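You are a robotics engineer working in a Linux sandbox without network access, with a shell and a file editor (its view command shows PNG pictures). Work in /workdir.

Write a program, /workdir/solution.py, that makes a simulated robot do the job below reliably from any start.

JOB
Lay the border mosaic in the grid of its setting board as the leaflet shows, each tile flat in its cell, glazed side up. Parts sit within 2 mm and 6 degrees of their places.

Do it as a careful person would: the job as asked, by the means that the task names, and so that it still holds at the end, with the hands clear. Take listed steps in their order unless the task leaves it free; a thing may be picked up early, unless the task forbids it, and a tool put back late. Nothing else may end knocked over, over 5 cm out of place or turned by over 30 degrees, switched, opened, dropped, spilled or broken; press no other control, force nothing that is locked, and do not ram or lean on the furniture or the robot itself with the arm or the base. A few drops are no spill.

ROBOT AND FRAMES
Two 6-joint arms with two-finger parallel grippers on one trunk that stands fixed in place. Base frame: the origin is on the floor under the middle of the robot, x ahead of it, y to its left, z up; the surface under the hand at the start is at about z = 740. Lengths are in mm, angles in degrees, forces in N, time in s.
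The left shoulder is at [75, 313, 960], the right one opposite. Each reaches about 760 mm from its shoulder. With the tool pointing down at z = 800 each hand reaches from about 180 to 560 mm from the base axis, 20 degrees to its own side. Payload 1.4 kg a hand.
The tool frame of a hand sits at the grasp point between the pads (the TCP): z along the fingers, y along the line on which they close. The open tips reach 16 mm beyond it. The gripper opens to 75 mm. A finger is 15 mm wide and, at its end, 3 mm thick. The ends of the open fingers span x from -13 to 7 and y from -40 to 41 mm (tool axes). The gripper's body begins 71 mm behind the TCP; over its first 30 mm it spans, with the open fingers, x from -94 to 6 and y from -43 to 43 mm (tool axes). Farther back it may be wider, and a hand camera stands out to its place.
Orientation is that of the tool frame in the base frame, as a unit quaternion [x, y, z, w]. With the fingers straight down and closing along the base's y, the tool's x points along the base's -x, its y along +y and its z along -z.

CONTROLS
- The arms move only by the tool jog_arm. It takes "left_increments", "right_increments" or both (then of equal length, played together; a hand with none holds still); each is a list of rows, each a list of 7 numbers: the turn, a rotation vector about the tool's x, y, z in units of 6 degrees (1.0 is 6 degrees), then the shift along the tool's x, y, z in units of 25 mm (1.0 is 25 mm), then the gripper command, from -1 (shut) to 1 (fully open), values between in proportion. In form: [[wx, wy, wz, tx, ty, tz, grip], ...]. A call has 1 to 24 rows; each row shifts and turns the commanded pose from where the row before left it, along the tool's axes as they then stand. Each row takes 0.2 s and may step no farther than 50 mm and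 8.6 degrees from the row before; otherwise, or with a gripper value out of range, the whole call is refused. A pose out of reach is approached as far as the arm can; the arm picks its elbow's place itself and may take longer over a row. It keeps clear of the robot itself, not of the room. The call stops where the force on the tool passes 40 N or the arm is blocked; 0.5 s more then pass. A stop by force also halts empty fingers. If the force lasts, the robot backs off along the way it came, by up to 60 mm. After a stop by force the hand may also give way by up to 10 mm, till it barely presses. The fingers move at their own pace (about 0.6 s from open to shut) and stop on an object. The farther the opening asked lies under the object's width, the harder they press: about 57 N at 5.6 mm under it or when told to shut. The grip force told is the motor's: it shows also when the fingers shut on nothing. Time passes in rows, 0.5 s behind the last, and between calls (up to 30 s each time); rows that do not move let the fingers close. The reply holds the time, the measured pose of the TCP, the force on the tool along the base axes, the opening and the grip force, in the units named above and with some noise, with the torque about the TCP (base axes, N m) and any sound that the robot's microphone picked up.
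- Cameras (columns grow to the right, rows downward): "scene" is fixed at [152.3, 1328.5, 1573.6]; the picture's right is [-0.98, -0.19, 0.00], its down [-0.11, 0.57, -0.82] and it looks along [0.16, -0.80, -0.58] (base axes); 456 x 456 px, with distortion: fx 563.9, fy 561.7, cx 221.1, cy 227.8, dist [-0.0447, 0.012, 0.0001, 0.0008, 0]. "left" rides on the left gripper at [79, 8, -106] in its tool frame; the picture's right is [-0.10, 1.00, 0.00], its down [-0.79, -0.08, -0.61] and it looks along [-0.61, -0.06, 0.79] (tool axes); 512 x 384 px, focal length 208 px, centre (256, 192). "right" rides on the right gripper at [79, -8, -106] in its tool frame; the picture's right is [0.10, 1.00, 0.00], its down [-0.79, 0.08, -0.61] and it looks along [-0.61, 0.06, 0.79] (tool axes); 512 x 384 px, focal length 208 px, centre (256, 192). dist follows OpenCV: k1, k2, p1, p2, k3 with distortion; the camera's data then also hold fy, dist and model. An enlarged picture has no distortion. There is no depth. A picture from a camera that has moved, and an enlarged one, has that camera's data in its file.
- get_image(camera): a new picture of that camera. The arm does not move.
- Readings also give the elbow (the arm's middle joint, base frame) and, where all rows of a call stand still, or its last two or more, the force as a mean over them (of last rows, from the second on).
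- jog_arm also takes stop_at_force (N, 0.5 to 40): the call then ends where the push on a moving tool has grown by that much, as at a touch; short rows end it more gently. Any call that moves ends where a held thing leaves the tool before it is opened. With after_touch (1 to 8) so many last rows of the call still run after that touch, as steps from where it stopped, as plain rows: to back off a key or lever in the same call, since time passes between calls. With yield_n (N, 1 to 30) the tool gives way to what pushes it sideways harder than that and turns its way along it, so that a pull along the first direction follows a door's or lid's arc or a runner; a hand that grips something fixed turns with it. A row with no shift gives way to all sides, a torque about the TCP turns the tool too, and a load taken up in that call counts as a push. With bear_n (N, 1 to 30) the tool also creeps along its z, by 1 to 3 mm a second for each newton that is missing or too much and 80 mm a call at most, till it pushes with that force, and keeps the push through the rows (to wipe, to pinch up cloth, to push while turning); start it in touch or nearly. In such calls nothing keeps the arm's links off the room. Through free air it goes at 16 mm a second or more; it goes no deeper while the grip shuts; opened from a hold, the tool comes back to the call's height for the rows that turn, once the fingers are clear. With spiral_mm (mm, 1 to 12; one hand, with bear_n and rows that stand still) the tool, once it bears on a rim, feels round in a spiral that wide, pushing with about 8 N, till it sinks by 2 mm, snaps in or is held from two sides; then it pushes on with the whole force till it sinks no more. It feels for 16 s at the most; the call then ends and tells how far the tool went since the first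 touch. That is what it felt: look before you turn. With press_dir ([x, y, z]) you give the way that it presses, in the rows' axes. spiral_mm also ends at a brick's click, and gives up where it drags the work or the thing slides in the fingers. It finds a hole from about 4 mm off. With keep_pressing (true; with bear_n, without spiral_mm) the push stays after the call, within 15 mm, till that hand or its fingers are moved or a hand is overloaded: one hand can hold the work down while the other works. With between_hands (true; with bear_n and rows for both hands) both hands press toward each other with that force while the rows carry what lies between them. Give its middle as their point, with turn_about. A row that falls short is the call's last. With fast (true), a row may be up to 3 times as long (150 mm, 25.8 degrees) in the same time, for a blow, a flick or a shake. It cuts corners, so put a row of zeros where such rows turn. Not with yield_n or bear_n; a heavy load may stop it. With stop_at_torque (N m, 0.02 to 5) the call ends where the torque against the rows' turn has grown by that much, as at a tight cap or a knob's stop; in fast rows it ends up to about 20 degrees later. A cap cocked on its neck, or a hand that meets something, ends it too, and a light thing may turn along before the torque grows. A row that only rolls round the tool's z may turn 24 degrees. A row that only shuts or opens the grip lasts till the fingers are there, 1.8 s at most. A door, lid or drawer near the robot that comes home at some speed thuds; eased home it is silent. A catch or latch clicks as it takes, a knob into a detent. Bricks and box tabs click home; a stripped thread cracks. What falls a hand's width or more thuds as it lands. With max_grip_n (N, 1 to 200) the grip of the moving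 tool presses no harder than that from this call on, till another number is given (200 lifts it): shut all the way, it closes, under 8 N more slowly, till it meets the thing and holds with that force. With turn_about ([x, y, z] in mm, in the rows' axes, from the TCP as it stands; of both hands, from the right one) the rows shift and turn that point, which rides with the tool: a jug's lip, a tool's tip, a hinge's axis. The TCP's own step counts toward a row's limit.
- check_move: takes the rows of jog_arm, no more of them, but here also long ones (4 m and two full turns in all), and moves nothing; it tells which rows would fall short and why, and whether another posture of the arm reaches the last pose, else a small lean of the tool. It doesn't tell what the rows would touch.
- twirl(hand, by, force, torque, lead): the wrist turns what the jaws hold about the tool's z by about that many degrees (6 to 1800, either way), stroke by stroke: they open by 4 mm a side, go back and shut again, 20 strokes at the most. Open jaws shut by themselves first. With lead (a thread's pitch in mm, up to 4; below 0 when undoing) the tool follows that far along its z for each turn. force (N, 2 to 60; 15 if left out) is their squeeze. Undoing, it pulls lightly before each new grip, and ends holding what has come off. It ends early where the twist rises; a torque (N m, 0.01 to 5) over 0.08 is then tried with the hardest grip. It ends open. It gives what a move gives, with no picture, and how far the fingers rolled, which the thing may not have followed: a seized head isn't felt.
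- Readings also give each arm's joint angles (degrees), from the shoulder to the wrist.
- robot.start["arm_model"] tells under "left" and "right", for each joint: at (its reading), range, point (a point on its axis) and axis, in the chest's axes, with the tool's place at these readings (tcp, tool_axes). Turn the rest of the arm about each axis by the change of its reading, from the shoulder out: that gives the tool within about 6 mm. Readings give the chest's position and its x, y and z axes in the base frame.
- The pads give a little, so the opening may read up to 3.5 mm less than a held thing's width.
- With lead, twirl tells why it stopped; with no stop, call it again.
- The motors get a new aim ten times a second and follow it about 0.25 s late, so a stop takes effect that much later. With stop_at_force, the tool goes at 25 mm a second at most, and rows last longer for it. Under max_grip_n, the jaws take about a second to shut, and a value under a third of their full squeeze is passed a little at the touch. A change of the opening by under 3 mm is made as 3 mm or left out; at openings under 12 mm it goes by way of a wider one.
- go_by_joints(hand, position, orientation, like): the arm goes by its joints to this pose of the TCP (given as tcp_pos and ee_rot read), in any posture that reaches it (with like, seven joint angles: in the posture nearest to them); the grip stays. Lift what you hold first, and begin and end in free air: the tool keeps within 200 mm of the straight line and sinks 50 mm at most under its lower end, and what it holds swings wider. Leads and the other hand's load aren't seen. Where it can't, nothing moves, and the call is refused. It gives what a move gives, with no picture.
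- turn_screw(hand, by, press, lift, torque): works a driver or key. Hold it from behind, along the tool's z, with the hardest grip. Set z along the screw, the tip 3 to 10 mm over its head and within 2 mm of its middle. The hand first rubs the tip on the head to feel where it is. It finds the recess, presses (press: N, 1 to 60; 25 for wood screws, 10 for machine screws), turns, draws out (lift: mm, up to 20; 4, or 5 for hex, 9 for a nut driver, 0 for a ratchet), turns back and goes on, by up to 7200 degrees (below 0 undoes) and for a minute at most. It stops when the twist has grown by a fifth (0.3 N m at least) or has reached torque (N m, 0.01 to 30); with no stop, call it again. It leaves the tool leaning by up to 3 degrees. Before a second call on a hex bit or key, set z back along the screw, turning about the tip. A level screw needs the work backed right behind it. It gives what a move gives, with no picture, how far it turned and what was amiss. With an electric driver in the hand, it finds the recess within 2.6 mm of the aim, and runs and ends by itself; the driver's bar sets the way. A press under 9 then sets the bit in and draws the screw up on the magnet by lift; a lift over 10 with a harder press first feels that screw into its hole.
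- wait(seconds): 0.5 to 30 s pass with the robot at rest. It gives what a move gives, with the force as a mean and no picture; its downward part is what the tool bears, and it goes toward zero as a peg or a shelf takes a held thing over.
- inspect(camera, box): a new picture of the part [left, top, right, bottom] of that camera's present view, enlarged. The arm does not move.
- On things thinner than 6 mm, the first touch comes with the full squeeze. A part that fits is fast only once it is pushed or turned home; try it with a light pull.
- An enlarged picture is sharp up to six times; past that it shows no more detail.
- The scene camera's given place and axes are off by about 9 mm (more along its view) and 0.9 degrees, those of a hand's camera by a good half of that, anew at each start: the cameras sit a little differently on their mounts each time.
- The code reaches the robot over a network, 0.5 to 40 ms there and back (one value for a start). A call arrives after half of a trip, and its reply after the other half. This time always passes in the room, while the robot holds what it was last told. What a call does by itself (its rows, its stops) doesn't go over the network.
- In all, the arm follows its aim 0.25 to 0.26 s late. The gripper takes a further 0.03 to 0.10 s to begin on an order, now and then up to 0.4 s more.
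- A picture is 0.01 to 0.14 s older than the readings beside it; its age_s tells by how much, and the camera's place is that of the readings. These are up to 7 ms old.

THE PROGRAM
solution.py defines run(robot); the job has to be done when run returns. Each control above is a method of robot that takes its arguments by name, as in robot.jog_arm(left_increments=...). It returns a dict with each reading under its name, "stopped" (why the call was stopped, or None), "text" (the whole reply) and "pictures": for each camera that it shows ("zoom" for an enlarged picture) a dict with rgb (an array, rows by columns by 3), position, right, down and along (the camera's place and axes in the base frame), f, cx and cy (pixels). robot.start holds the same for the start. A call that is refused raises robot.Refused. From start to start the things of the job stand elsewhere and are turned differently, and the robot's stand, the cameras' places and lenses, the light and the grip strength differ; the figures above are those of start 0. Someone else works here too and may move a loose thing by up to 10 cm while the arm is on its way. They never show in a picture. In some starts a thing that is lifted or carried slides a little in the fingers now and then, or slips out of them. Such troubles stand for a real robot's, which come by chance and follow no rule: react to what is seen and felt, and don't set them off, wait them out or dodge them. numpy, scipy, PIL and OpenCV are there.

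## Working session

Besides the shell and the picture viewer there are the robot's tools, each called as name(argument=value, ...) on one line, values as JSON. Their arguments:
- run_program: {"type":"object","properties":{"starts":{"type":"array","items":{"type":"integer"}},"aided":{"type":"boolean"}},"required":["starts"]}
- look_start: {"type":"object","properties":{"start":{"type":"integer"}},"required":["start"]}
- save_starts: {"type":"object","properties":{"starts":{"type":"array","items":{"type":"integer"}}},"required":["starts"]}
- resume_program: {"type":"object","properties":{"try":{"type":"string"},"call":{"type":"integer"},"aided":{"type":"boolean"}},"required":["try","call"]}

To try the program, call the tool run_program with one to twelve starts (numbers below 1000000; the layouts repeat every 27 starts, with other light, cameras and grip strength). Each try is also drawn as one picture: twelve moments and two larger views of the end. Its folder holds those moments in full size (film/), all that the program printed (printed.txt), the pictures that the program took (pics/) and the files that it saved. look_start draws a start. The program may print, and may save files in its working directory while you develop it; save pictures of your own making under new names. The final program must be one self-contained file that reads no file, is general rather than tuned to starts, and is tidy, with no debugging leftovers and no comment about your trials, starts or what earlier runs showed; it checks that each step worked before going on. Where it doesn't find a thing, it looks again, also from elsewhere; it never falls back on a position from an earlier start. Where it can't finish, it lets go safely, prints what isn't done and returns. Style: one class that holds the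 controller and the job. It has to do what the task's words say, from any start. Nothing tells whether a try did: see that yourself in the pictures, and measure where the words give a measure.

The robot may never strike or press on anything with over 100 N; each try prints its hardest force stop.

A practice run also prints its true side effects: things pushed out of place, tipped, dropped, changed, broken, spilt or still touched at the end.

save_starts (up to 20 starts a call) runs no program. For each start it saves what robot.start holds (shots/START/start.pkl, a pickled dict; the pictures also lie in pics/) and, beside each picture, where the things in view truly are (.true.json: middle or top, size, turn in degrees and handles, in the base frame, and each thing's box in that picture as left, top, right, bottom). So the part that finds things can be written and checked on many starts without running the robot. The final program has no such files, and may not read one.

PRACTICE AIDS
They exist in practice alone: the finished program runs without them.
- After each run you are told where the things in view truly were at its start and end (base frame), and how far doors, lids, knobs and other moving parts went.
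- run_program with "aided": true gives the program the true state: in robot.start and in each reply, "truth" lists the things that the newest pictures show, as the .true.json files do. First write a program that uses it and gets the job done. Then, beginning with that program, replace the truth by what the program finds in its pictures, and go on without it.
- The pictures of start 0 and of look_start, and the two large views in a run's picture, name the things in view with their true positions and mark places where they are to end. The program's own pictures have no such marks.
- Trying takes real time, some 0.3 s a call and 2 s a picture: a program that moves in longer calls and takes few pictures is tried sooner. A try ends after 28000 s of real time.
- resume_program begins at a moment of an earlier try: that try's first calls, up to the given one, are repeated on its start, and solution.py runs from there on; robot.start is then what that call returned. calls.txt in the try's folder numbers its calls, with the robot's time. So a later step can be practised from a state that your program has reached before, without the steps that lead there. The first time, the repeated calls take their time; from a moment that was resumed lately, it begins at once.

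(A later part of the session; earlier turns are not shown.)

```bash
cd /workdir; cat src/c_arm.py
```

```text
# ------------------------------------------------------------------------------------ the arm

DOWN = pose(np.diag([-1.0, 1.0, -1.0]))
FINGER_REACH, FULL_OPENING = 16.0, 75.0

# The plate under the shoulders, which overhangs the table.
TRUNK_FROM, TRUNK_TO = np.array([0, -430, 805]), np.array([165, 430, 862])
TRUNK_POINTS = np.array(list(product(*(np.linspace(*span) for span in zip(TRUNK_FROM, TRUNK_TO, (9, 44, 2))))))

# How far an arm's readings are off, as a rule and beyond that: its joints, its camera's mount, the trunk's tilt.
USUAL_ERRORS = np.array([0, 0.8, 0, 0, 0, 0] + [0, 0, 0, 0, 0, 0] + [0, -1.0])
ERROR_SIZES = np.array([1, 1, 1, 3, 3, 3] + [4, 4, 4, 0.4, 0.4, 0.4] + [0.4, 0.5])


def in_trunk(points):
    return ((points > TRUNK_FROM) & (points < TRUNK_TO)).all(-1)


def read_pose(reply, side):
    return pose(Rotation.from_quat(reply[side + "_ee_rot"]).as_matrix(), reply[side + "_tcp_pos"])


def camera_pose(picture):
    axes = np.array([picture["right"], picture["down"], picture["along"]]).T
    return pose(Rotation.from_matrix(axes).as_matrix(), picture["position"])


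def make_arm(start, side):
    """An arm with its links, as complex numbers (radius, height) at pitch zero, and its state.

    Its joints here are: bearing, shoulder, elbow, wrist pitch, wrist yaw and roll.
    """
    model, used = start["arm_model"][side], [0, 1, 3, 4, 5, 6]
    at, limits = np.array(model["at"])[used], np.array(model["range"])[used]
    points = np.array(model["point"])[used] + start["chest position"]
    axes = np.array(model["axis"])[used]
    tool = pose(Rotation.from_matrix(np.transpose(model["tool_axes"])).as_matrix(),
                np.add(model["tcp"], start["chest position"]))
    wrist = points[4] + axes[4] * ((points[5] - points[4]) @ axes[4])
    chain = apply(turn("z", -at[0] * axes[0, 2]), np.array([*points[1:4], wrist]) - points[0]) @ [1, 0, 1j]
    limits[0], limits[4] = np.sort(limits[0] * axes[0, 2]), limits[4] - 90
    read, picture = read_pose(start, side), start["pictures"][side]
    arm = Record(side=side, base=points[0], shoulder=chain[0], limits=limits, wrist=apply(inv(tool), wrist),
                 links=np.diff(chain) * np.exp(1j * np.radians(np.cumsum(at[1:4]))),
                 mount=inv(read) @ camera_pose(picture), errors=USUAL_ERRORS, gains=1,
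                 read=read, opening=FULL_OPENING, width=start[side + "_width"], load=None, swaying=False,
                 push=0, finger_marks=[])
    arm.gains = white_balance(make_view(arm, picture))
    return arm


def make_view(arm, picture):
    """A picture from a hand's camera, without its colour cast and with the camera's true pose."""
    read = camera_pose(picture) @ inv(arm.mount)
    return Record(arm=arm, rgb=picture["rgb"].astype(np.float32) * arm.gains, f=picture["f"], width=arm.width,
                  centre=np.array([picture["cx"], picture["cy"]]), read=read,
                  eye=true_tool(arm, read) @ true_mount(arm))


def white_balance(view):
    """The factors for red, green and blue that make the gripper in a picture grey."""
    grey = np.median(cv2.GaussianBlur(view.rgb, (0, 0), 2)[gripper_mask(view, 0) > 0], axis=0)
    return (grey[1] + 1) / (grey + 1)


def forward(arm, joints):
    pitch = np.cumsum(joints[1:4])
    wrist = arm.shoulder + (arm.links * np.exp(-1j * np.radians(pitch))).sum()
    return (shift(*arm.base) @ turn("z", joints[0]) @ shift(wrist.real, 0, wrist.imag) @ turn("y", pitch[2] - 180)
            @ turn("x", joints[4]) @ turn("z", joints[5]) @ DOWN @ shift(*-arm.wrist))


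def inverse(arm, tool):
    """The joints for a pose of the tool; the elbow is straight where the pose is too far."""
    offset = apply(tool, arm.wrist) - arm.base
    bearing = heading(offset)
    r = turn("z", -bearing) @ tool @ DOWN
    pitch = 180 + np.degrees(np.arctan2(r[0, 2], r[2, 2]))
    yaw, roll = np.degrees([np.arcsin(np.clip(-r[1, 2], -1, 1)), np.arctan2(r[1, 0], r[1, 1])])
    upper, fore, hand = arm.links
    span = norm(offset[:2]) + 1j * offset[2] - arm.shoulder - hand * np.exp(-1j * np.radians(pitch))
    bend = np.arccos(np.clip((abs(span) ** 2 - abs(upper) ** 2 - abs(fore) ** 2) / (2 * abs(upper * fore)), -1, 1))
    elbow = bend + np.angle(fore / upper)
    shoulder, elbow = np.degrees([np.angle((upper + fore * np.exp(-1j * elbow)) / span), elbow])
    return np.array([bearing, shoulder, elbow, pitch - shoulder - elbow, yaw, roll])


def trunk_tilt(arm):
    return shift(*arm.base) @ from_vector([0, 0, 0, *arm.errors[12:], 0]) @ shift(*-arm.base)


def true_tool(arm, read=None):
    """Where the tool truly is when the motors read this pose."""
    return trunk_tilt(arm) @ forward(arm, inverse(arm, arm.read if read is None else read) + arm.errors[:6])


def true_mount(arm):
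    return arm.mount @ from_vector(arm.errors[6:12])


def motor_joints(arm, tool):
    return inverse(arm, inv(trunk_tilt(arm)) @ tool) - arm.errors[:6]


def joint_room(arm, tool):
    """How far the joint nearest to its limit is from it; the arm is never quite stretched."""
    joints = motor_joints(arm, tool)
    return min((joints - arm.limits[:, 0]).min(), (arm.limits[:, 1] - joints).min(), joints[2] - 30)


def within_limits(arm, read):
    """The pose at the same place, turned as far as it takes to keep the wrist's joints off their limits."""
    for _ in range(4):
        joints = inverse(arm, read)
        wrist = np.clip(joints, arm.limits[:, 0] + 1.5, arm.limits[:, 1] - 1.5)[3:]
        if (wrist == joints[3:]).all():
            break
        read = pose(forward(arm, np.r_[joints[:3], wrist])[:3, :3], read[:3, 3])
    return read


def steps_through(arm, goals, stride, swing):
    """Steps in the tool's frame that take it through these poses, on arcs round the arm's foot."""
    def polar(tool):
        offset = tool[:3, 3] - arm.base
        return np.array([norm(offset[:2]), heading(offset), offset[2]])

    steps, start = [], arm.read
    for goal in goals:
        goal = within_limits(arm, forward(arm, motor_joints(arm, goal)))
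        joints, places = [inverse(arm, start), inverse(arm, goal)], [polar(start), polar(goal)]
        count, excess = 0, 2
        while excess > 1 and count < 200:
            count = max(count + 1, int(count * excess))
            path = [pose(forward(arm, q)[:3, :3], arm.base + apply(turn("z", bearing), [r, 0, z]))
                    for q, (r, bearing, z) in zip(np.linspace(*joints, count + 1), np.linspace(*places, count + 1))]
            path[1:-1] = [within_limits(arm, read) for read in path[1:-1]]
            leg = [inv(a) @ b for a, b in zip(path, path[1:])]
            excess = max(max(norm(v[:3]) / stride, norm(v[3:]) / swing) for v in map(to_vector, leg))
        steps += leg
        start = goal
    return steps


def rows_for(arm, steps):
    """Steps of the tool as the robot's controls take them."""
    grip = float(np.clip(2 * arm.opening / FULL_OPENING - 1, -1, 1))
    return {arm.side + "_increments": [[*(v[3:] / 6).tolist(), *(v[:3] / 25).tolist(), grip]
                                       for v in map(to_vector, steps)]}


def hand_pose(tip, yaw, lean=0):
    """The tool with the middle of its fingertips at tip, leaning the way its camera looks."""
    return shift(*tip) @ turn("z", yaw) @ turn("y", -lean) @ DOWN @ shift(z=-FINGER_REACH)


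def tip_of(tool):
    return apply(tool, [0, 0, FINGER_REACH])


# A finger in slices: z, x from and to, and its thickness, in the tool's frame.
FINGER = np.array([[16, -6, 5, 3], [13, -9.5, 6, 3.5], [-4, -26, 6.5, 7.5], [-30, -50, 7, 19], [-55, -75, 7, 35]])
# Points on the gripper's body, the wrist and the camera.
HAND = np.array([*product((-94, -44, 6), (-45, 0, 45), (-71, -101)), *product((-125, 0), (-45, 45), (-150, -260)),
                 *product((65, 105), (-25, 25), (-95, -135))])


def finger_corners(opening, side):
    return np.array([[(x, side * (opening / 2 + y), z) for x, y in ((a, 0), (b, 0), (b, thick), (a, thick))]
                     for z, a, b, thick in FINGER])


def gripper_mask(view, margin):
    """The pixels that the hand's own gripper covers."""
    body = np.array(list(product((-94, 12), (-60, 60), (-53, -85))))
    fingers = [finger_corners(view.width, side) for side in (-1, 1)]
    mask = np.zeros(view.rgb.shape[:2], np.uint8)
    for part in [body] + [finger[i:i + 2].reshape(-1, 3) for finger in fingers for i in range(len(FINGER) - 1)]:
        grown = (part[:, None] + margin * np.r_[np.eye(3), -np.eye(3)]).reshape(-1, 3)
        cv2.fillConvexPoly(mask, cv2.convexHull(np.int32(project(view, apply(inv(true_mount(view.arm)), grown)))), 1)
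    return mask


def gripper_points(opening):
    """Points all over the fingers, the rest of the hand and the camera's line of sight."""
    heights = np.array([16, 13, 10, 7, 4, 0, -6, -14, -30, -55])
    slices = np.array([np.interp(-heights, -FINGER[:, 0], column) for column in FINGER.T]).T
    fingers = [(x, side * (opening / 2 + y), z) for z, a, b, thick in slices
               for x, side, y in product(np.linspace(a, b, 5), (-1, 1), (0, thick))]
    return np.array([*fingers, *HAND, *np.linspace((66, 0, -86), (26, 0, -25), 4)])


def make_grasps(kind):
    """The ways to hold a tile between two parallel sides, the best ones first."""
    grasps = []
    for i, normal in enumerate(outward(kind.outline)):
        near, far = (np.roll(kind.outline, -k, 0)[:2] for k in (i, i + 2))
        depths, along = kind.rings[..., :2] @ normal, normal[::-1] * [1, -1]
        width = np.ptp(depths)
        if min((abs(depths - end) < 0.1).sum() for end in (depths.min(), depths.max())) < 4 or width > 65:
            continue
        middle = np.median(np.r_[near, far] @ along) * along + (depths.max() - width / 2) * normal
        slides = (0, 20, -20, 40, -40) if kind.upright is PENCIL else (0,)
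        if abs(middle @ along) > 1:
            slides = np.sign(middle @ along) * np.array([0, 3, 6])
        opening = min(width + 16, FULL_OPENING)
        hand = dict(width=width, opening=opening, opened=np.r_[gripper_points(opening), gripper_points(width + 4)],
                    loosened=np.r_[gripper_points(width + 6), gripper_points(width - 1)])
        heights = (3.5, 6.5 if kind is kind.upright else kind.height - 5.5)
        for height, lean, slide in product(heights, (0, 10, -10, 20, -20, 30, -30, 40, -40), slides):
            if slide and height > 4 and kind.upright is not PENCIL:
                continue
            tool = hand_pose([*middle + slide * along, 0], heading(along), lean) @ shift(1.5 - lean / 10)
            tool = shift(z=height - apply(tool, finger_corners(width, 1)[0])[:, 2].min()) @ tool
            cost = height + abs(lean) / 5 + abs(slide) / 10
            grasps.append(Record(pose=tool, lean=lean, height=height, cost=cost, **hand))
    return sorted(grasps, key=lambda grasp: grasp.cost)


OPEN_HAND = gripper_points(FULL_OPENING)
GRASPS = {shape.name: make_grasps(shape) for kind in KINDS for shape in kind.shapes}


def tipping_grasps(kind):
    """The grasps with which a tile that isn't upright can be set down tipped, each with that pose."""
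    grasps = sorted(GRASPS[kind.name], key=lambda grasp: grasp.cost - 3 * grasp.height)
    poses = [kind.tipped @ turn("z", angle) for angle in kind.turns]
    return [(grasp, tipped) for grasp, tipped in product(grasps, poses)
            if apply(tipped @ grasp.pose, grasp.loosened)[:, 2].min() > -3]


def outside(outline, frame, points):
    """How far points lie outside an outline that is given in a frame, seen from above."""
    sides = outward(outline)
    return (apply(inv(level(frame, 0)), points)[..., :2] @ sides.T - (sides * outline).sum(1)).max(-1)


def overhang(kind, tile):
    """How far a tile, whose pose is given in its cell's frame, is beyond its place at the worst side."""
    moved = apply(tile, kind.rings[0])[:, :2] - kind.outline
    sides = outward(kind.outline)
    return max((moved * sides).sum(1).max(), (np.roll(moved, -1, 0) * sides).sum(1).max())
```

```bash
cd /workdir; sed -n 1,135p src/d_ctrl.py; sed -n 336,515p src/d_ctrl.py
```

```text
# ------------------------------------------------------------------------------------ the job

TABLE_Z = 740.0
MAP_SIZE, MAP_STEP = 300, 5.0
GRIP_FORCE, RUB_FORCE, LANDING_FORCE = 30, 4, 15
ROUNDS_FOR_A_STEP, MOST_SURVEYS = 80, 8

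# How far a tile at a cell may be from a guess at its pose.
TIGHT, LOOSE, WIDE_OPEN = [0.4, 0.4, 0.6, 0.6, 0.6, 0.8], [1.2, 1.2, 1.5, 3, 3, 2], [2.5, 2.5, 2, 4, 4, 4]


class Trouble(Exception):
    """A step didn't work out."""


class MosaicSetter:
    """Drives both arms, keeps track of the board and the tiles, and lays the mosaic."""

    def __init__(self, robot):
        self.robot = robot
        self.arms = [make_arm(robot.start, side) for side in ("left", "right")]
        self.layer = self.board = None
        self.hands, self.board_views = [], []
        self.cells = make_cells()
        self.tiles, self.lost, self.failed_picks = [], [], []
        self.bare = np.zeros((MAP_SIZE, MAP_SIZE), bool)
        self.relief = np.zeros((MAP_SIZE, MAP_SIZE))
        self.map, self.surveys, self.checked = None, 0, {}

    # -------------------------------------------------------------------------------- moving

    def take_readings(self, arm, reply):
        arm.read, arm.width = read_pose(reply, arm.side), reply[arm.side + "_width"]
        arm.push = reply[arm.side + "_contact_force"][2]
        if arm.load and arm.width < arm.load.grasp.width - 6:
            kind, arm.load = arm.load.kind, None
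            self.lost.append((kind.upright, tip_of(true_tool(arm))))
            raise Trouble(f"a {kind.name} slipped out of the fingers")

    def rest(self, arm):
        """Waits till the arm has stopped swaying."""
        for _ in range(6):
            if not arm.swaying:
                return
            before = arm.read
            self.take_readings(arm, self.robot.wait(seconds=0.5))
            arm.swaying = norm(to_vector(inv(before) @ arm.read) * [1, 1, 1, 3, 3, 3]) > 0.7

    def jog(self, arm, steps, **options):
        """Plays steps that are given in the tool's frame, and tells whether the arm could follow them."""
        for first in range(0, len(steps), 24):
            reply = self.robot.jog_arm(**rows_for(arm, steps[first:first + 24]), **options)
            arm.swaying = True
            self.take_readings(arm, reply)
            if reply["stopped"]:
                self.take_readings(arm, self.robot.wait(seconds=1.5))
                raise Trouble(f"the {arm.side} hand was stopped: {reply['stopped']}")
            if "short by" in reply["text"]:
                return False
        return True

    def move(self, arm, *goals, stride=45, **options):
        return self.jog(arm, steps_through(arm, goals, stride, 8.4), **options)

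    def settle(self, arm, goal):
        """Nudges the tool on until the fingertips are where they should be, or have landed on something."""
        for attempt in range(7):
            error = to_vector(inv(true_tool(arm)) @ goal)
            miss = norm(tip_of(goal) - tip_of(true_tool(arm)))
            if miss < 0.8 and norm(error[3:]) < 0.7 or miss < 2 and attempt > 3 or arm.push > LANDING_FORCE:
                return
            self.move(arm, true_tool(arm) @ from_vector(0.75 * error))

    def set_opening(self, arm, opening, **options):
        arm.opening = opening
        self.jog(arm, [np.eye(4)], **options)

    def raised(self, arm, tool):
        """The pose straight above this one at which the open hand and its load clear board and tiles."""
        swing = (180 - slope(tool)) / 2 if arm.load else 0
        return shift(z=max(self.carry_z + swing - apply(tool, OPEN_HAND)[:, 2].min(), 0)) @ tool

    def route(self, arm, goal):
        """Poses that lead the tool to a goal over board and tiles, and turn it only where there is room."""
        def in_the_clear(tool):
            offset = tool[:2, 3] - arm.base[:2]
            x, y = arm.base[:2] + unit(offset) * np.clip(norm(offset), 280, 430)
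            return pose(tool[:3, :3], [max(x, 290) if abs(y) < 540 else x, y, tool[2, 3]])

        start = true_tool(arm)
        first, last = self.raised(arm, start), self.raised(arm, goal)
        way, step = [start, first, in_the_clear(first), in_the_clear(last), last, goal], to_vector(inv(first) @ last)
        if norm(step[:3]) < 80 and norm(step[3:]) < 30:
            del way[2:4]
        return [b for a, b in zip(way, way[1:]) if b is goal or abs(b - a).max() > 0.01]

    def travel(self, arm, goal, tolerance=8):
        for _ in range(2):
            followed = self.move(arm, *self.route(arm, goal), stride=30 if arm.load else 45)
            if followed or norm(to_vector(inv(true_tool(arm)) @ goal)) < tolerance:
                return
        raise Trouble(f"the {arm.side} arm fell short of its goal")

    def park(self, arm):
        self.travel(arm, self.station(arm, 40, 290, 930))

    def turn_to(self, arm):
        """Gets the other arm out of this arm's way."""
        for other in self.arms:
            if other is not arm and norm(other.read[:3, 3] - self.station(other, 40, 290, 930)[:3, 3]) > 60:
                self.park(other)

    def go_to(self, arm, goal, tolerance=8):
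        """Takes the open hand to a pose from which it is to look, and tells whether it got there."""
        try:
            self.turn_to(arm)
            arm.opening = FULL_OPENING
            self.travel(arm, goal, tolerance)
        except Trouble as trouble:
            print(f"Looking from elsewhere, as {trouble}.")
            return False
        return True

    @property
    def table_z(self):
        return TABLE_Z if self.board is None else self.board[2, 3] - BOARD_THICKNESS

    @property
    def carry_z(self):
        return self.table_z + BOARD_THICKNESS + 32

    def station(self, arm, bearing, radius, z, lean=0):
        """A pose that faces away from the arm's foot; bearings count towards the arm's own side."""
        bearing *= np.sign(arm.base[1])
        last_bare = np.maximum.accumulate(np.where(bare[:, first:], columns, 0), axis=1)
        self.relief[:, first:] = np.where(last_bare > 0, (columns - last_bare) * MAP_STEP * 1.8, 0)
        self.relief = cv2.dilate(self.relief, np.ones((7, 3)))

    def survey(self, enough):
        """Looks over the table, then under the trunk's plate, until enough() holds; each time from other places."""
        offset = (0, -20, 10, -10)[self.surveys % 4]
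        near, far = (300 + 2 * offset, 940, 0), (430, 930, 22)
        self.surveys += 1
        for arm in sorted(self.hands, key=lambda arm: norm(arm.read[:2, 3] - self.board[:2, 3])):
            for bearing, ring in [(-45, near), (-45, far), (-5, far), (-5, near), (35, near), (35, far),
                                  (75, far), (75, near), (115, near), (115, far)]:
                goal = self.station(arm, bearing + offset, *ring)
                if enough():
                    return
                near_board = norm(apply(goal, [0, 0, 220])[:2] - self.board[:2, 3]) < 680
                if near_board and self.clear_of_trunk(arm, goal) and self.go_to(arm, goal):
                    view = self.snap(arm)
                    if self.surveys == 1:
                        self.learn_from(view, 14)
                    self.observe(view)
        for arm, y in product(self.hands, (400, 240, 80)):
            spot = np.array([TRUNK_TO[0] + 15, (y + offset) * np.sign(arm.base[1]), self.table_z])
            if not enough() and self.look_from(arm, spot, heading(spot - arm.base), 120):
                self.observe(self.snap(arm))

    def floor(self, points, margin, but=None):
        """The height of what lies under points or within margin of that."""
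        floor = self.table_z + self.relief[self.map_cells(points)]
        things = [(rectangle(*BOARD), self.board, 0), (rectangle(*GRID), self.board, RIB_HEIGHT)]
        for outline, frame, height in things + [(kind.outline, at, kind.height) for kind, at in self.known_tiles(but)]:
            if norm(frame[:2, 3] - points[0, :2]) < 150 + abs(outline).max():
                over = outside(outline, frame, points) < margin
                floor[over] = np.maximum(floor[over], frame[2, 3] + height)
        return floor

    def clearance(self, points, margin, but=None):
        """The least height of points over the floor; it is far below zero where they are in the trunk."""
        return -100 if in_trunk(points).any() else (points[:, 2] - self.floor(points, margin, but)).min()

    def look_from(self, arm, point, yaw, distance):
        """Takes the open hand to a distance from a point, facing about this way; tells whether it could.

        A hand that has to lean far is rolled, since glaze loses its colour in a grazing view.
        Near the trunk it may be rolled and drawn back too, so that it sees as far under the plate as it can.
        """
        leans, facings = (0, 10, -15, 20, -30, 30, -40, 40, 50), (yaw, heading(point - arm.base))
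        near_trunk = point[0] < TRUNK_TO[0] + 80 and abs(point[1]) < TRUNK_TO[1] + 40
        sights = product((45, 25, -20), (0, 30, 60)) if near_trunk else [(-20, 0)]
        for (under, back), lean, facing, roll in product(sights, leans, facings, (0, 90, -90)):
            if (lean > 20) == bool(roll) or roll and near_trunk:
                goal = hand_pose(point, facing, lean) @ turn("z", roll) @ shift(-12, 0, -distance - back)
                eye = apply(goal, arm.mount[:3, 3])
                if (not in_trunk(np.linspace(point - [under, 0, 0], eye, 40)).any()
                        and self.clearance(np.linspace(point + [0, 0, 30], eye, 12), 0) > -20
                        and self.can_look_from(arm, goal)):
                    return self.go_to(arm, goal, 50)
        return False

    # -------------------------------------------------------------------------------- strays

    def match_near(self, view, masks, kind, near, reach, but=None):
        """The flat pose near a point in which a tile best explains what the known things don't."""
        on_board = self.board_pixels(view, 3)
        expected = masks["table"] | on_board & (masks["board"] | masks["rib"])
        for other, place in self.known_tiles(but):
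            expected |= cover(view, other, place, 2) & masks[other.colour]
        expected |= on_board & ~self.board_pixels(view, -3, 0, PENCIL.height) & masks["black"]
        evidence = np.where(masks[kind.colour], ~expected, np.where(expected, -1, 0.5)) * (view.blocked == 0)
        return match_tile(view, evidence, masks[kind.colour] & ~expected, kind, near, reach)

    def resting(self, kind, place):
        """The pose in which a tile comes to rest on what lies under this place."""
        points = np.concatenate([round_about(kind.outline, 24) * share for share in (0.85, 0.5, 0.2)])
        floor = self.floor(apply(place, at_height(points, 0)), 0)
        z, *slopes = linprog([1, 0, 0], -np.c_[np.ones(len(points)), points], -floor, bounds=(None, None)).x
        pitch, roll = np.degrees(np.arctan(slopes))
        return level(place, z) @ turn("y", -pitch) @ turn("x", roll)

    def match_stray(self, view, masks, kind, near, reach):
        """Like match_near, for a tile that may lie on other things, and so nearer to the camera."""
        for limit in (reach, 8, 8):
            match = self.match_near(view, masks, kind, near, limit)
            ray = apply(match.pose, [0, 0, kind.height]) - view.eye[:3, 3]
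            near = match.pose[:3, 3] + ray * (self.resting(kind, match.pose)[2, 3] - near[2]) / ray[2]
        match.score -= self.relief[self.map_cells(near[None])][0] > 30
        return match

    def identify(self, view, kind, near):
        """Which way up a tile lies near a point, and its exact pose."""
        masks, fits = self.surfaces(view), []
        for shape in kind.shapes:
            match = self.match_stray(view, masks, shape, near, 18)
            flips = (0,) if shape.stripe is None else (0, 180)
            for flip, prior in product(flips, (match.pose, self.resting(shape, match.pose))):
                prior = prior @ turn("z", flip)
                spread = errors_in_view(view, prior, 1.5, 3, 3)
                fit = fit_tile([view], shape, prior, spread, 25, self.known_tiles())
                tile = Record(kind=shape, pose=fit.pose, range=0)
                afloat = abs(fit.pose[2, 3] - self.resting(shape, fit.pose)[2, 3])
                tile.merit = (fit.score + 0.5 * match.score + 0.8 * min(match.colour, 0.45)
                              + stripe_merit(view, masks, shape, fit.pose)
                              - max(afloat - 6, 0) / 20 - max(0.6 - share_in_view(view, tile), 0))
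                fits.append(tile)
                log("      hypo", shape.name, flip, float(match.score), float(match.colour), float(fit.score), float(afloat), float(tile.merit), to_vector(inv(level(prior, self.table_z)) @ fit.pose))  # debug
        return max(fits, key=lambda tile: tile.merit)

    def search(self, kind, point):
        """Finds a tile that has fallen or tumbled round a point; if it is nearly in a cell, it stays there."""
        ruled_out = []
        for x, y in ((0, 0), (75, 75), (-75, -75), (75, -75), (-75, 75)):
            spot = np.array([point[0] + x, point[1] + y, self.table_z])
            near_board = outside(rectangle(*BOARD), self.board, spot) < 120
            arm = self.layer if near_board or norm(spot - self.layer.base) < 540 else self.nearest_hand(spot)
            if not self.look_from(arm, spot, heading(spot - arm.base), 140):
                continue
            view = self.snap(arm)
            for match in ruled_out:
                view.blocked |= cover(view, match.kind, match.pose, 2)
            masks = self.surfaces(view)
            match = max((self.match_stray(view, masks, shape, spot + [0, 0, rise], 120) for shape, rise
                         in product(kind.shapes, (0, 29) if near_board else (0,))), key=lambda match: match.score)
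            note("search", view=view, kind=kind, spot=spot, shape=match.kind, pose=match.pose, **STATE(self))  # debug
            log("SEARCH", kind.name, spot, match.kind.name, to_vector(match.pose)[[0, 1, 2, 5]], float(match.score))  # debug
            top = apply(match.pose, [0, 0, match.kind.height])
            if match.score < 0.38 or not self.look_from(arm, top, heading(top - arm.base) + 0.4 * x, 35):
                continue
            view = self.snap(arm, apply(match.pose, prism(inset(match.kind.outline, -22), 0, 10)))
            tile = self.identify(view, kind, match.pose[:3, 3])
            note("identify", view=view, kind=kind, near=match.pose[:3, 3], shape=tile.kind, pose=tile.pose, **STATE(self))  # debug
            log("FOUND", tile.kind.name, tile.pose[:3, 3], heading(tile.pose[:, 0]), float(slope(tile.pose)), float(tile.merit))  # debug
            if tile.merit > 1.05:
                return self.take_in(tile, view.eye[:3, 3])
            if match.score < 0.75:
                ruled_out.append(match)
        raise Trouble(f"a {kind.name} has gone missing")

    def take_in(self, tile, eye):
        """Files a stray that was seen from the point eye: at a cell, or as a loose tile."""
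        place = inv(self.board) @ tile.pose
        for cell in self.cells:
            if cell.kind is tile.kind and cell.tile is None:
                if overhang(cell.kind, inv(nearest_turn(cell.kind, cell.pose, place)) @ place) < 6:
                    cell.tile = place
                    return
        on_table = self.resting(tile.kind, tile.pose)[2, 3] < self.table_z + 1
        if slope(tile.pose) < (16 if on_table else 4):
            middle = tile.pose @ shift(z=tile.kind.height / 2)
            tile.pose = level(middle, middle[2, 3] - tile.kind.height / 2)
        self.ground(tile, eye, 0, 0)
        self.tiles.append(tile)

    def ground(self, tile, eye, under, over):
        """Slides a tile that lies on the table along the ray from eye, till it is at most so far under or over it."""
        height = apply(tile.pose, tile.kind.foot)[:, 2].min() - self.table_z
        if height < 8:
            ray = tile.pose[:3, 3] - eye
            tile.pose = shift(*ray * (np.clip(height, -under, over) - height) / ray[2]) @ tile.pose

    # -------------------------------------------------------------------------------- planning

    def nearest_hand(self, point):
        return min(self.hands, key=lambda arm: norm(point - arm.base))

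    def clear_of_trunk(self, arm, tool):
        """Whether the arm can come to a pose without meeting the robot's body; near it, the robot is asked."""
        x, y, _ = apply(tool, arm.wrist)
        if x > 300 or abs(y) > 580:
            return True
        key = (arm.side, *tool.round(2).ravel())
        if key not in self.checked and (x > 185 or abs(y) > 460 or tool[2, 3] > 850):
            deeper = shift(-3, 0, -3) @ tool
            reply = self.robot.check_move(**rows_for(arm, steps_through(arm, self.route(arm, deeper), 150, 30)[:24]))
            self.checked[key] = "body" not in reply["text"]
        return self.checked.get(key, False)

    def reaches(self, arm, tool):
        """Whether the arm's joints let it work in this pose and come to it from above."""
        return joint_room(arm, tool) > 5 and joint_room(arm, shift(z=self.carry_z - tip_of(tool)[2]) @ tool) > 2
```

```bash
cd /workdir; sed -n 515,808p src/d_ctrl.py; sed -n 1026,1158p src/d_ctrl.py
```

```text
    def can_look_from(self, arm, tool):
        return (joint_room(arm, tool) > 4 and self.clearance(apply(tool, OPEN_HAND), 5) > 5
                and self.clear_of_trunk(arm, tool))

    def posture_at(self, cell, tip, turns):
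        """The most upright pose, turned in one of these ways, that has the fingertips at tip and a cell in sight."""
        def hidden(tool):
            return in_trunk(np.linspace(corners, apply(tool, arm.mount[:3, 3]), 20)).any(0).sum()

        arm, corners = self.layer, apply(self.board @ cell.pose, cell.kind.foot)
        options = [hand_pose(tip, heading(-true_tool(arm)[:, 0]) + angle, lean)
                   for lean, angle in product((0, 15, -15, 30, -30, -40), turns)]
        return next((tool for tool in sorted(options, key=hidden) if self.can_look_from(arm, tool)), None)

    def opening_for(self, place, grasp, tile):
        """How far the fingers have room to open round a tile, if at all; a stray's place is known more closely."""
        tool = place @ grasp.pose
        if self.clearance(apply(tool, grasp.opened), 4, tile) > 2:
            return grasp.opening
        return grasp.width + 7 if not tile.range and self.clearance(apply(tool, grasp.loosened), 1.5, tile) > 0 else 0

    def can_pick(self, arm, place, grasp, tile):
        tool = place @ grasp.pose
        return self.reaches(arm, tool) and self.opening_for(place, grasp, tile) and self.clear_of_trunk(arm, tool)

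    def ways_to_lay(self, kind):
        """For each grasp, the free cells in which the fingers have room to let go of the tile.

        The hand leans little more than it has to, save near the trunk.
        """
        ways = []
        for grasp, cell, angle in product(GRASPS[kind.name], self.cells, kind.turns):
            if cell.kind is kind and cell.tile is None:
                target = cell.pose @ turn("z", angle)
                tool = self.board @ target @ grasp.pose
                if self.reaches(self.layer, tool) and self.clearance(apply(tool, grasp.loosened), 1.5) > -6:
                    ways.append(Record(grasp=grasp, cell=cell, target=target, tool=tool, lean=abs(grasp.lean)))
        return [way for way in ways if way.lean <= 20 or (self.board @ way.target)[0, 3] < 200
                or way.lean <= min(other.lean for other in ways if other.cell is way.cell) + 10]

    def best_way(self, place, tile, ways):
        """The best of these ways for a tile that lies at this place."""
        if tile.kind is tile.kind.upright and norm(place[:2, 3] - self.layer.base[:2]) < 620:
            for _, group in groupby(ways, key=lambda way: id(way.grasp)):
                group = list(group)
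                if self.can_pick(self.layer, place, group[0].grasp, tile):
                    for way in group:
                        if self.clear_of_trunk(self.layer, way.tool):
                            return way
        return None

    def room(self, points, but):
        """How far points on the table are from its edges, from the board and from all loose tiles but one."""
        bare = cv2.morphologyEx(self.bare.astype(np.uint8), cv2.MORPH_CLOSE, np.ones((3, 3)))
        gap = np.minimum(cv2.distanceTransform(bare, cv2.DIST_L2, 5)[self.map_cells(points)] * MAP_STEP - 8,
                         outside(rectangle(*BOARD), self.board, points) - 8)
        for other in self.tiles:
            if other is not but:
                gap = np.minimum(gap, outside(other.kind.outline, other.pose, points))
        return gap

    def free_places(self, tile, arms, gap=15):
        """Poses on the bare table with a gap round this tile; those that these arms reach easily come first."""
        steps = np.arange(0, MAP_SIZE * MAP_STEP, 10)
        spots = apply(level(self.map, self.table_z), at_height(np.array(list(product(steps, steps))), 0))
        distances = np.array([norm(spots[:, :2] - arm.base[:2], axis=1) for arm in arms])
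        effort = norm(spots - tile.pose[:3, 3], axis=1) / 4 + np.maximum(abs(distances - 340) - 80, 0).sum(0)
        good = (self.room(spots, tile) > 15 + gap) & (abs(distances - 420) < 200).all(0)
        good &= (spots[:, 0] > 260) | (abs(spots[:, 1]) > 540)
        spots, places = spots[good][np.argsort(effort[good])], []
        while len(spots) and len(places) < 500:
            options = (shift(*spots[0]) @ turn("z", heading(tile.pose[:, 0]) + angle)
                       for angle in sorted(range(-150, 181, 30), key=abs))
            places += [place for place in options if self.room(apply(place, tile.kind.rim), tile).min() > gap]
            spots = spots[norm(spots - spots[0], axis=1) > 18]
        return places

    def plan_ferry(self, tile, ways):
        """An arm, a grasp and a place to put a tile down at, from where it can be laid, taken over or rolled."""
        def serves(place, choice):
            if choice:
                return self.best_way(place, tile, choice)
            return any(self.can_pick(self.layer, place, grasp, tile) for grasp in onward)

        grasps, upright = GRASPS[tile.kind.name], tile.kind is tile.kind.upright
        onward = grasps if upright else [grasp for grasp, _ in tipping_grasps(tile.kind)]
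        picks = [(arm, grasp) for grasp, arm in product(grasps, self.hands)
                 if self.can_pick(arm, tile.pose, grasp, tile)]
        plain = [way for way in ways if way.grasp.cost < ways[0].grasp.cost + 1]
        wishes = [(15, plain), (15, ways), (8, ways)] * upright + [(8, None)] * (not serves(tile.pose, None))
        for (gap, choice), arm in product(wishes, sorted(self.hands, key=lambda arm: arm is not self.layer)):
            holds = [grasp for hand, grasp in picks if hand is arm]
            for place in self.free_places(tile, [arm, self.layer], gap) if holds else ():
                grasp = next((grasp for grasp in holds if self.can_pick(arm, place, grasp, tile)), None)
                if grasp and all(serves(place @ turn("z", error), choice) for error in (-8, 8)):
                    return arm, grasp, place
        return None

    def plan_roll(self, tile):
        """An arm, a grasp and a pose in which to put down a tile that isn't upright, so that it tips over."""
        places = [place for place in self.free_places(tile, [self.nearest_hand(tile.pose[:3, 3])])
                  if self.room(apply(place @ shift(y=-tile.kind.height), tile.kind.rim), tile).min() > 15]
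        for (grasp, tipped), arm in product(tipping_grasps(tile.kind), self.hands):
            for place in places if self.can_pick(arm, tile.pose, grasp, tile) else ():
                tool = place @ tipped @ grasp.pose
                if all(self.reaches(arm, step) and self.clearance(apply(step, grasp.loosened), 8, tile) > -3
                       and self.clear_of_trunk(arm, step) for step in (tool, shift(*-50 * tool[:2, 2]) @ tool)):
                    return arm, grasp, place @ tipped
        return None

    def plan_drag(self, tile):
        """An arm, a pose with its fingertips on a tile, and a stroke that draws it into reach and into the clear.

        Where the hand leans too far for its pads to touch the tile's top, the fingers hook over its edge,
        and they take a pencil behind its crest, or it would roll. A leaning wrist sags as it bears down,
        so the hand is given room for that if there is any.
        """
        def cost(stroke):
            gaps = self.room((rim + np.linspace(0.2, 1, 9)[:, None, None] * stroke).reshape(-1, 3), tile)
            gaps, rolling = gaps.reshape(9, -1).min(1), abs(stroke @ tile.pose[:3, 1]) * (tile.kind is PENCIL)
            return (max(abs(norm((top + stroke - arm.base)[:2]) - 370) - 90, 0) + 0.2 * (norm(stroke) + rolling)
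                    + 2 * np.maximum(3 - gaps, 0).sum() + 2 * max(20 - gaps[-1], 0))

        face = tile.pose @ shift(z=tile.kind.height)
        top, rim, points = face[:3, 3], apply(face, tile.kind.rim), gripper_points(0)
        arm = self.nearest_hand(top)
        spots = apply(face, at_height(0.6 * round_about(inset(tile.kind.outline, 4), 2), 0))
        touches = list(product([top, *spots[np.argsort(norm(spots - arm.base, axis=1))]], (0, 20, -20, 35, -35)))
        strokes = sorted((apply(turn("z", angle), [length, 0, 0]) for angle, length
                          in product(range(0, 360, 15), (40, 75, 110, 150))), key=cost)
        for (sag, margin), stroke in product(((10, 20), (0, 3)), strokes[:20]):
            hooks = list(product([rim[(unit(top - rim) @ stroke).argmax()]], (45, -45, 50, 55, 60, 65)))
            across = unit(stroke) @ face[:3, 1] * (tile.kind is PENCIL)
            behind = -5 * across * abs(across) * face[:3, 1]
            path = [shift(*share * stroke) for share in np.linspace(0, 1, 5)]
            for (spot, lean), facing, roll in product(touches + hooks, (1, 0.5, 0), (90, -90)):
                tool, sagged = (hand_pose(spot + behind, facing * heading(top - arm.base), angle) @ turn("z", roll)
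                                for angle in (lean, lean + sag * np.sign(lean)))
                if (all(self.reaches(arm, step @ tool) and self.clearance(apply(step @ tool, points), 3, tile) > 2
                        and self.clearance(apply(step @ sagged, HAND), margin, tile) > 2 for step in path)
                        and all(self.clear_of_trunk(arm, step @ tool) for step in path[::2])):
                    log("   sag", sag)  # debug
                    return arm, tool, stroke
        return None

    # -------------------------------------------------------------------------------- handling

    def approach(self, arm, tile, hover):
        """Brings the tool to a pose that is given in a loose tile's frame, and finds the tile's exact place."""
        self.turn_to(arm)
        for _ in range(3):
            self.travel(arm, tile.pose @ hover)
            if not tile.range:
                return
            view = self.close_up(arm, tile.kind, tile.pose, 18)
            match = self.match_near(view, self.surfaces(view), tile.kind, tile.pose[:3, 3], 18, tile)
            log("   match", match.pose[:2, 3] - tile.pose[:2, 3], float(match.score), float(match.colour))  # debug
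            note("match", view=view, kind=tile.kind, pose=match.pose)  # debug
            if match.score < 0.5:
                self.lose(tile)
                raise Trouble(f"the {tile.kind.name} isn't where it was")
            tile.pose = nearest_turn(match.kind, match.pose, tile.pose)
            if norm(tip_of(tile.pose @ hover)[:2] - tip_of(true_tool(arm))[:2]) < 7:
                return

    def locate(self, arm, tile):
        """Measures a loose tile's pose from close by, and tells whether its edges showed well enough for that."""
        view, flat = self.close_up(arm, tile.kind, tile.pose, 6), slope(tile.pose) < 1
        spread = errors_in_view(view, tile.pose, 1.2 if tile.range else 2, 2.5, 0.3 if flat else 2)
        fit = fit_tile([view], tile.kind, tile.pose, spread, 20)
        note("locate", view=view, kind=tile.kind, prior=tile.pose, fit=fit.pose, table=self.table_z)  # debug
        log("   locate", to_vector(inv(tile.pose) @ fit.pose), fit.score)  # debug
        if fit.score > 0.25:
            tile.pose = level(fit.pose, fit.pose[2, 3]) if flat else fit.pose
            self.ground(tile, view.eye[:3, 3], 4, 1.5)
        return fit.score > 0.25

    def pick(self, arm, tile, grasp):
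        """Takes a loose tile by its sides."""
        above = shift(z=tile.kind.height + 9 - grasp.height) @ grasp.pose
        self.failed_picks.append(tile.pose[:3, 3])
        arm.opening = opening = self.opening_for(tile.pose, grasp, tile)
        self.approach(arm, tile, above)
        if not self.locate(arm, tile):
            self.lose(tile)
            raise Trouble(f"the {tile.kind.name} doesn't lie as it should")
        goal = tile.pose @ grasp.pose
        if joint_room(arm, goal) < 2:
            tile.pose, tile.range = shift(z=max(self.table_z - tile.pose[2, 3], 0)) @ tile.pose, 0
            self.failed_picks.pop()
            raise Trouble(f"the {tile.kind.name} needs another grasp")
        if opening < grasp.opening:
            self.settle(arm, tile.pose @ shift(z=-5) @ above)
        else:
            self.move(arm, tile.pose @ above, stride=8)
        self.move(arm, goal, stride=8)
        if tile.kind.stripe is not None and tip_of(goal)[2] < self.table_z + 17:
            self.touch_down(arm)
            felt = apply(true_tool(arm), finger_corners(opening, 1)[0])[:, 2].min() - tile.pose[2, 3]
            log("   felt", float(felt))  # debug
            goal = shift(z=np.clip(felt + 0.5, -6, 6)) @ goal
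            self.move(arm, shift(z=3) @ goal, stride=8)
        self.settle(arm, goal)
        if norm(tip_of(goal) - tip_of(true_tool(arm))) < 2.5:
            self.set_opening(arm, 0, max_grip_n=GRIP_FORCE)
        log("   gripped", arm.width, "of", float(grasp.width), to_vector(inv(goal) @ true_tool(arm)))  # debug
        if not -2.2 < arm.width - grasp.width < 0.4:
            self.lose(tile)
            self.let_go(arm, opening)
            raise Trouble(f"the {tile.kind.name} wasn't gripped by its sides")
        self.failed_picks.pop()
        self.forget(tile)
        held = shift(*apply(inv(true_tool(arm)), goal[:3, 3]) * [1, 0, 1]) @ inv(grasp.pose)
        arm.load = Record(kind=tile.kind, grasp=grasp, origin=tile.pose, gripped=held, pose=held)

    def lift(self, arm):
        """Raises the fingers off what they touched, in as many steps as the soft joints take to follow."""
        clear = tip_of(true_tool(arm))[2] + 14
        for _ in range(4):
            if tip_of(true_tool(arm))[2] < clear:
                self.move(arm, shift(z=20) @ true_tool(arm), stride=10)

    def let_go(self, arm, opening, back=0):
        arm.load = None
        self.set_opening(arm, opening)
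        if back:
            self.move(arm, shift(*-back * true_tool(arm)[:2, 2]) @ true_tool(arm), stride=10)
        self.lift(arm)

    def bear_down(self, arm, steps):
        self.jog(arm, steps, bear_n=RUB_FORCE, press_dir=(-true_tool(arm)[2, :3]).tolist(), keep_pressing=True)

    def touch_down(self, arm):
        """Lowers the tool till it rests on something."""
        for _ in range(4):
            before = arm.read[2, 3]
            self.bear_down(arm, [np.eye(4)] * 8)
            log("   touch", tip_of(true_tool(arm)), SPY.last[arm.side + "_contact_force"])  # debug
            if before - arm.read[2, 3] < 0.5:
                return

    def put_down(self, arm, place):
        """Sets the held tile down; one that is tilted falls flat as the fingers draw back from under it."""
        load, tilted = arm.load, bool(slope(place) > 1)
        self.travel(arm, shift(z=18) @ place @ load.grasp.pose)
        self.move(arm, shift(z=9) @ place @ load.grasp.pose, stride=5)
        self.touch_down(arm)
        tile = Record(kind=load.kind, pose=place, range=np.inf)
        if tilted or load.kind is not load.kind.upright or place[2, 3] > self.table_z + 10:
            self.lose(tile)
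        else:
            self.tiles.append(tile)
        self.let_go(arm, min(load.grasp.width + (6 if tilted else 10), FULL_OPENING), 30 * tilted)

    def rub(self, arm, stroke, stride):
        """Sets the shut fingertips down on what lies just under them and draws it along."""
        self.touch_down(arm)
        goal = tip_of(true_tool(arm)) + stroke
        for _ in range(5):
            left = (goal - tip_of(true_tool(arm))) * [1, 1, 0]
            if left @ unit(stroke) < 0.5 * stride:
                break
            steps = steps_through(arm, [shift(*left + 2 * unit(left)) @ true_tool(arm)], stride, 8)
            self.bear_down(arm, [np.eye(4)] * 2 + steps)
            log("   rub to", tip_of(true_tool(arm)), SPY.last[arm.side + "_contact_force"])  # debug
        self.lift(arm)

    def drag(self, tile):
        """Draws a tile that can't be gripped over the table."""
        self.failed_picks.append(tile.pose[:3, 3])
        plan = self.plan_drag(tile)
        if not plan:
            self.lose(tile)
            raise Trouble(f"a {tile.kind.name} seems to be out of reach")
        arm, tool, stroke = plan
        log("DRAG", arm.side, 180 - slope(tool), stroke)  # debug
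        touch = inv(tile.pose) @ tool
        arm.opening = 40
        self.approach(arm, tile, shift(z=30) @ touch)
        self.locate(arm, tile)
        self.set_opening(arm, 0)
        self.move(arm, shift(z=6) @ tile.pose @ touch, stride=10)
        tile.pose = shift(*stroke) @ tile.pose
        if tile.range:
            tile.range = np.inf
        else:
            self.lose(tile)
        self.rub(arm, stroke, 6)
        self.move(arm, self.raised(arm, true_tool(arm)))

    # -------------------------------------------------------------------------------- laying

    def neighbours(self, cell):
    def loose(self, kind):
        return [tile for tile in self.tiles if tile.kind.upright is kind]

    def lacks(self, kind):
        return len(self.loose(kind)) < sum(cell.kind is kind and cell.tile is None for cell in self.cells)

    def failures(self, tile):
        return sum(norm(tile.pose[:3, 3] - place) < 20 for place in self.failed_picks)

    def choose_tile(self, kind, ways):
        """The loose tile of this kind that is easiest to lay, as a fresh look shows it; strays come first."""
        def effort(tile):
            way = self.best_way(tile.pose, tile, ways)
            distance = norm(tile.pose[:3, 3] - self.nearest_hand(tile.pose[:3, 3]).base)
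            return (way.grasp.cost if way else 30) + distance / 200 + 10 * self.failures(tile) - 60 * (not tile.range)

        if not self.loose(kind):
            self.survey(lambda: self.loose(kind))
        if not self.loose(kind):
            self.lost += [(kind, apply(self.board, [x, 0, 0])) for x in (-80, 80)]
            raise Trouble(f"no {kind.name} was found")
        tile = min(self.loose(kind), key=effort)
        way, point = self.best_way(tile.pose, tile, ways), tile.pose[:3, 3]
        arm = self.layer if way else self.nearest_hand(point)
        yaw = heading(-(tile.pose @ way.grasp.pose)[:, 0] if way else point - arm.base)
        if not tile.range or not self.look_from(arm, point, yaw, 120):
            return tile
        self.observe(self.snap(arm))
        near = [other for other in self.loose(kind) if norm(other.pose[:3, 3] - point) < 130]
        if not near:
            self.lose(tile)
            raise Trouble(f"the {kind.name} isn't where it was")
        return min(near, key=lambda other: norm(other.pose[:3, 3] - point))

    def fetch(self, kind):
        """Lays a tile of this kind, or else brings one nearer to where it can be laid from."""
        ways = self.ways_to_lay(kind)
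        if not ways:
            raise Trouble(f"no free cell for a {kind.name} can be reached")
        tile = self.choose_tile(kind, ways)
        if self.failures(tile) % 3 == 2:
            return self.drag(tile)
        way = self.best_way(tile.pose, tile, ways)
        log("TILE", tile.kind.name, to_vector(tile.pose)[[0, 1, 2, 5]], way and (way.grasp.height, way.grasp.lean, round(way.grasp.width)))  # debug
        if way:
            return self.lay(tile, way)
        plan = tile.kind is not kind and self.plan_roll(tile) or self.plan_ferry(tile, ways)
        if not plan:
            return self.drag(tile)
        arm, grasp, place = plan
        log("FERRY", arm.side, grasp.lean, grasp.height, grasp.width, to_vector(place))  # debug
        self.pick(arm, tile, grasp)
        self.put_down(arm, place)

    def finish_cell(self, cell):
        """Sees whether a tile is down in its cell; if not, it is rubbed in or, failing that, laid anew."""
        self.turn_to(self.layer)
        views, handled = self.view_cell(cell), not cell.seated
        self.examine(cell, views)
        if handled:
            self.check_neighbours(cell, views)
        cell.done, cell.rubs = cell.seated, 0 if cell.seated else cell.rubs + 1
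        if cell.rubs % 4:
            self.seat(cell)
        elif not cell.done:
            self.tiles.append(Record(kind=cell.kind, pose=cell.board @ cell.tile, range=0))
            cell.tile = None

    def advance(self, kind):
        """Does the next thing that brings the cells of this kind nearer to being done."""
        self.checked = {}
        self.put_back()
        trails = [i for i, (sought, _) in enumerate(self.lost) if self.lacks(sought)]
        doubtful = [cell for cell in self.cells if cell.tile is not None and not cell.done]
        if trails:
            self.search(*self.lost.pop(trails[-1]))
        elif doubtful:
            self.finish_cell(min(doubtful, key=lambda cell: cell.seated))
        else:
            self.fetch(kind)

    def put_back(self):
        for arm in self.arms:
            if arm.load:
                self.put_down(arm, arm.load.origin)

    def prepare(self):
        self.find_board()
        away = heading(self.board[:, 1] * np.sign(self.board[:2, 1] @ (self.board[:2, 3] - self.layer.base[:2])))
        self.map = shift(*self.board[:2, 3], self.table_z) @ turn("z", away) @ shift(*[-MAP_SIZE * MAP_STEP / 2] * 2)
        self.learn_arm(self.layer, 8)
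        if not self.hands:
            raise Trouble(f"the {self.layer.side} hand's camera couldn't be calibrated")
        self.learn_arm(next(arm for arm in self.arms if arm is not self.layer), 4)
        log("calibrated", self.arms[0].errors, self.arms[1].errors, to_vector(self.board))  # debug
        for _ in range(2):
            self.survey(lambda: not any(self.lacks(kind) for kind in KINDS))
        log("survey", [len(self.loose(kind)) for kind in KINDS])  # debug
        note("map", bare=self.bare.copy(), relief=self.relief.copy(), map=self.map, board=self.board, tiles=[(t.kind.name, t.pose) for t in self.tiles], errors=[a.errors for a in self.arms])  # debug

    def lay_all(self):
        """Works through the leaflet's steps in their order, until every tile is seen to be down in its cell."""
        rounds = Counter()
        while not all(cell.done for cell in self.cells):
            kind = next(cell.kind for cell in self.cells if not cell.done)
            rounds[kind.name] += 1
            if rounds[kind.name] > ROUNDS_FOR_A_STEP or self.surveys > MOST_SURVEYS:
                raise Trouble(f"not every {kind.name} could be laid")
            try:
                self.advance(kind)
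            except (Trouble, self.robot.Refused) as trouble:
                print(f"Trying again, as {trouble}.")

    def look_over(self):
        """Examines every cell of the finished mosaic once more, and mends what has been shoved since."""
        for cell in self.cells:
            cell.done = False
        self.lay_all()

    def run(self):
        try:
            self.prepare()
            self.lay_all()
            self.look_over()
            print("The mosaic is laid: every tile was seen to be down in its cell.")
        except (Trouble, self.robot.Refused) as trouble:
            missing = [cell.kind.name for cell in self.cells if not cell.seated]
            print(f"Not done, as {trouble}. Still to be laid: {', '.join(missing)}.")
        for arm in self.arms * 2:
            with suppress(Trouble, self.robot.Refused):
                self.put_back()
                self.park(arm)
```

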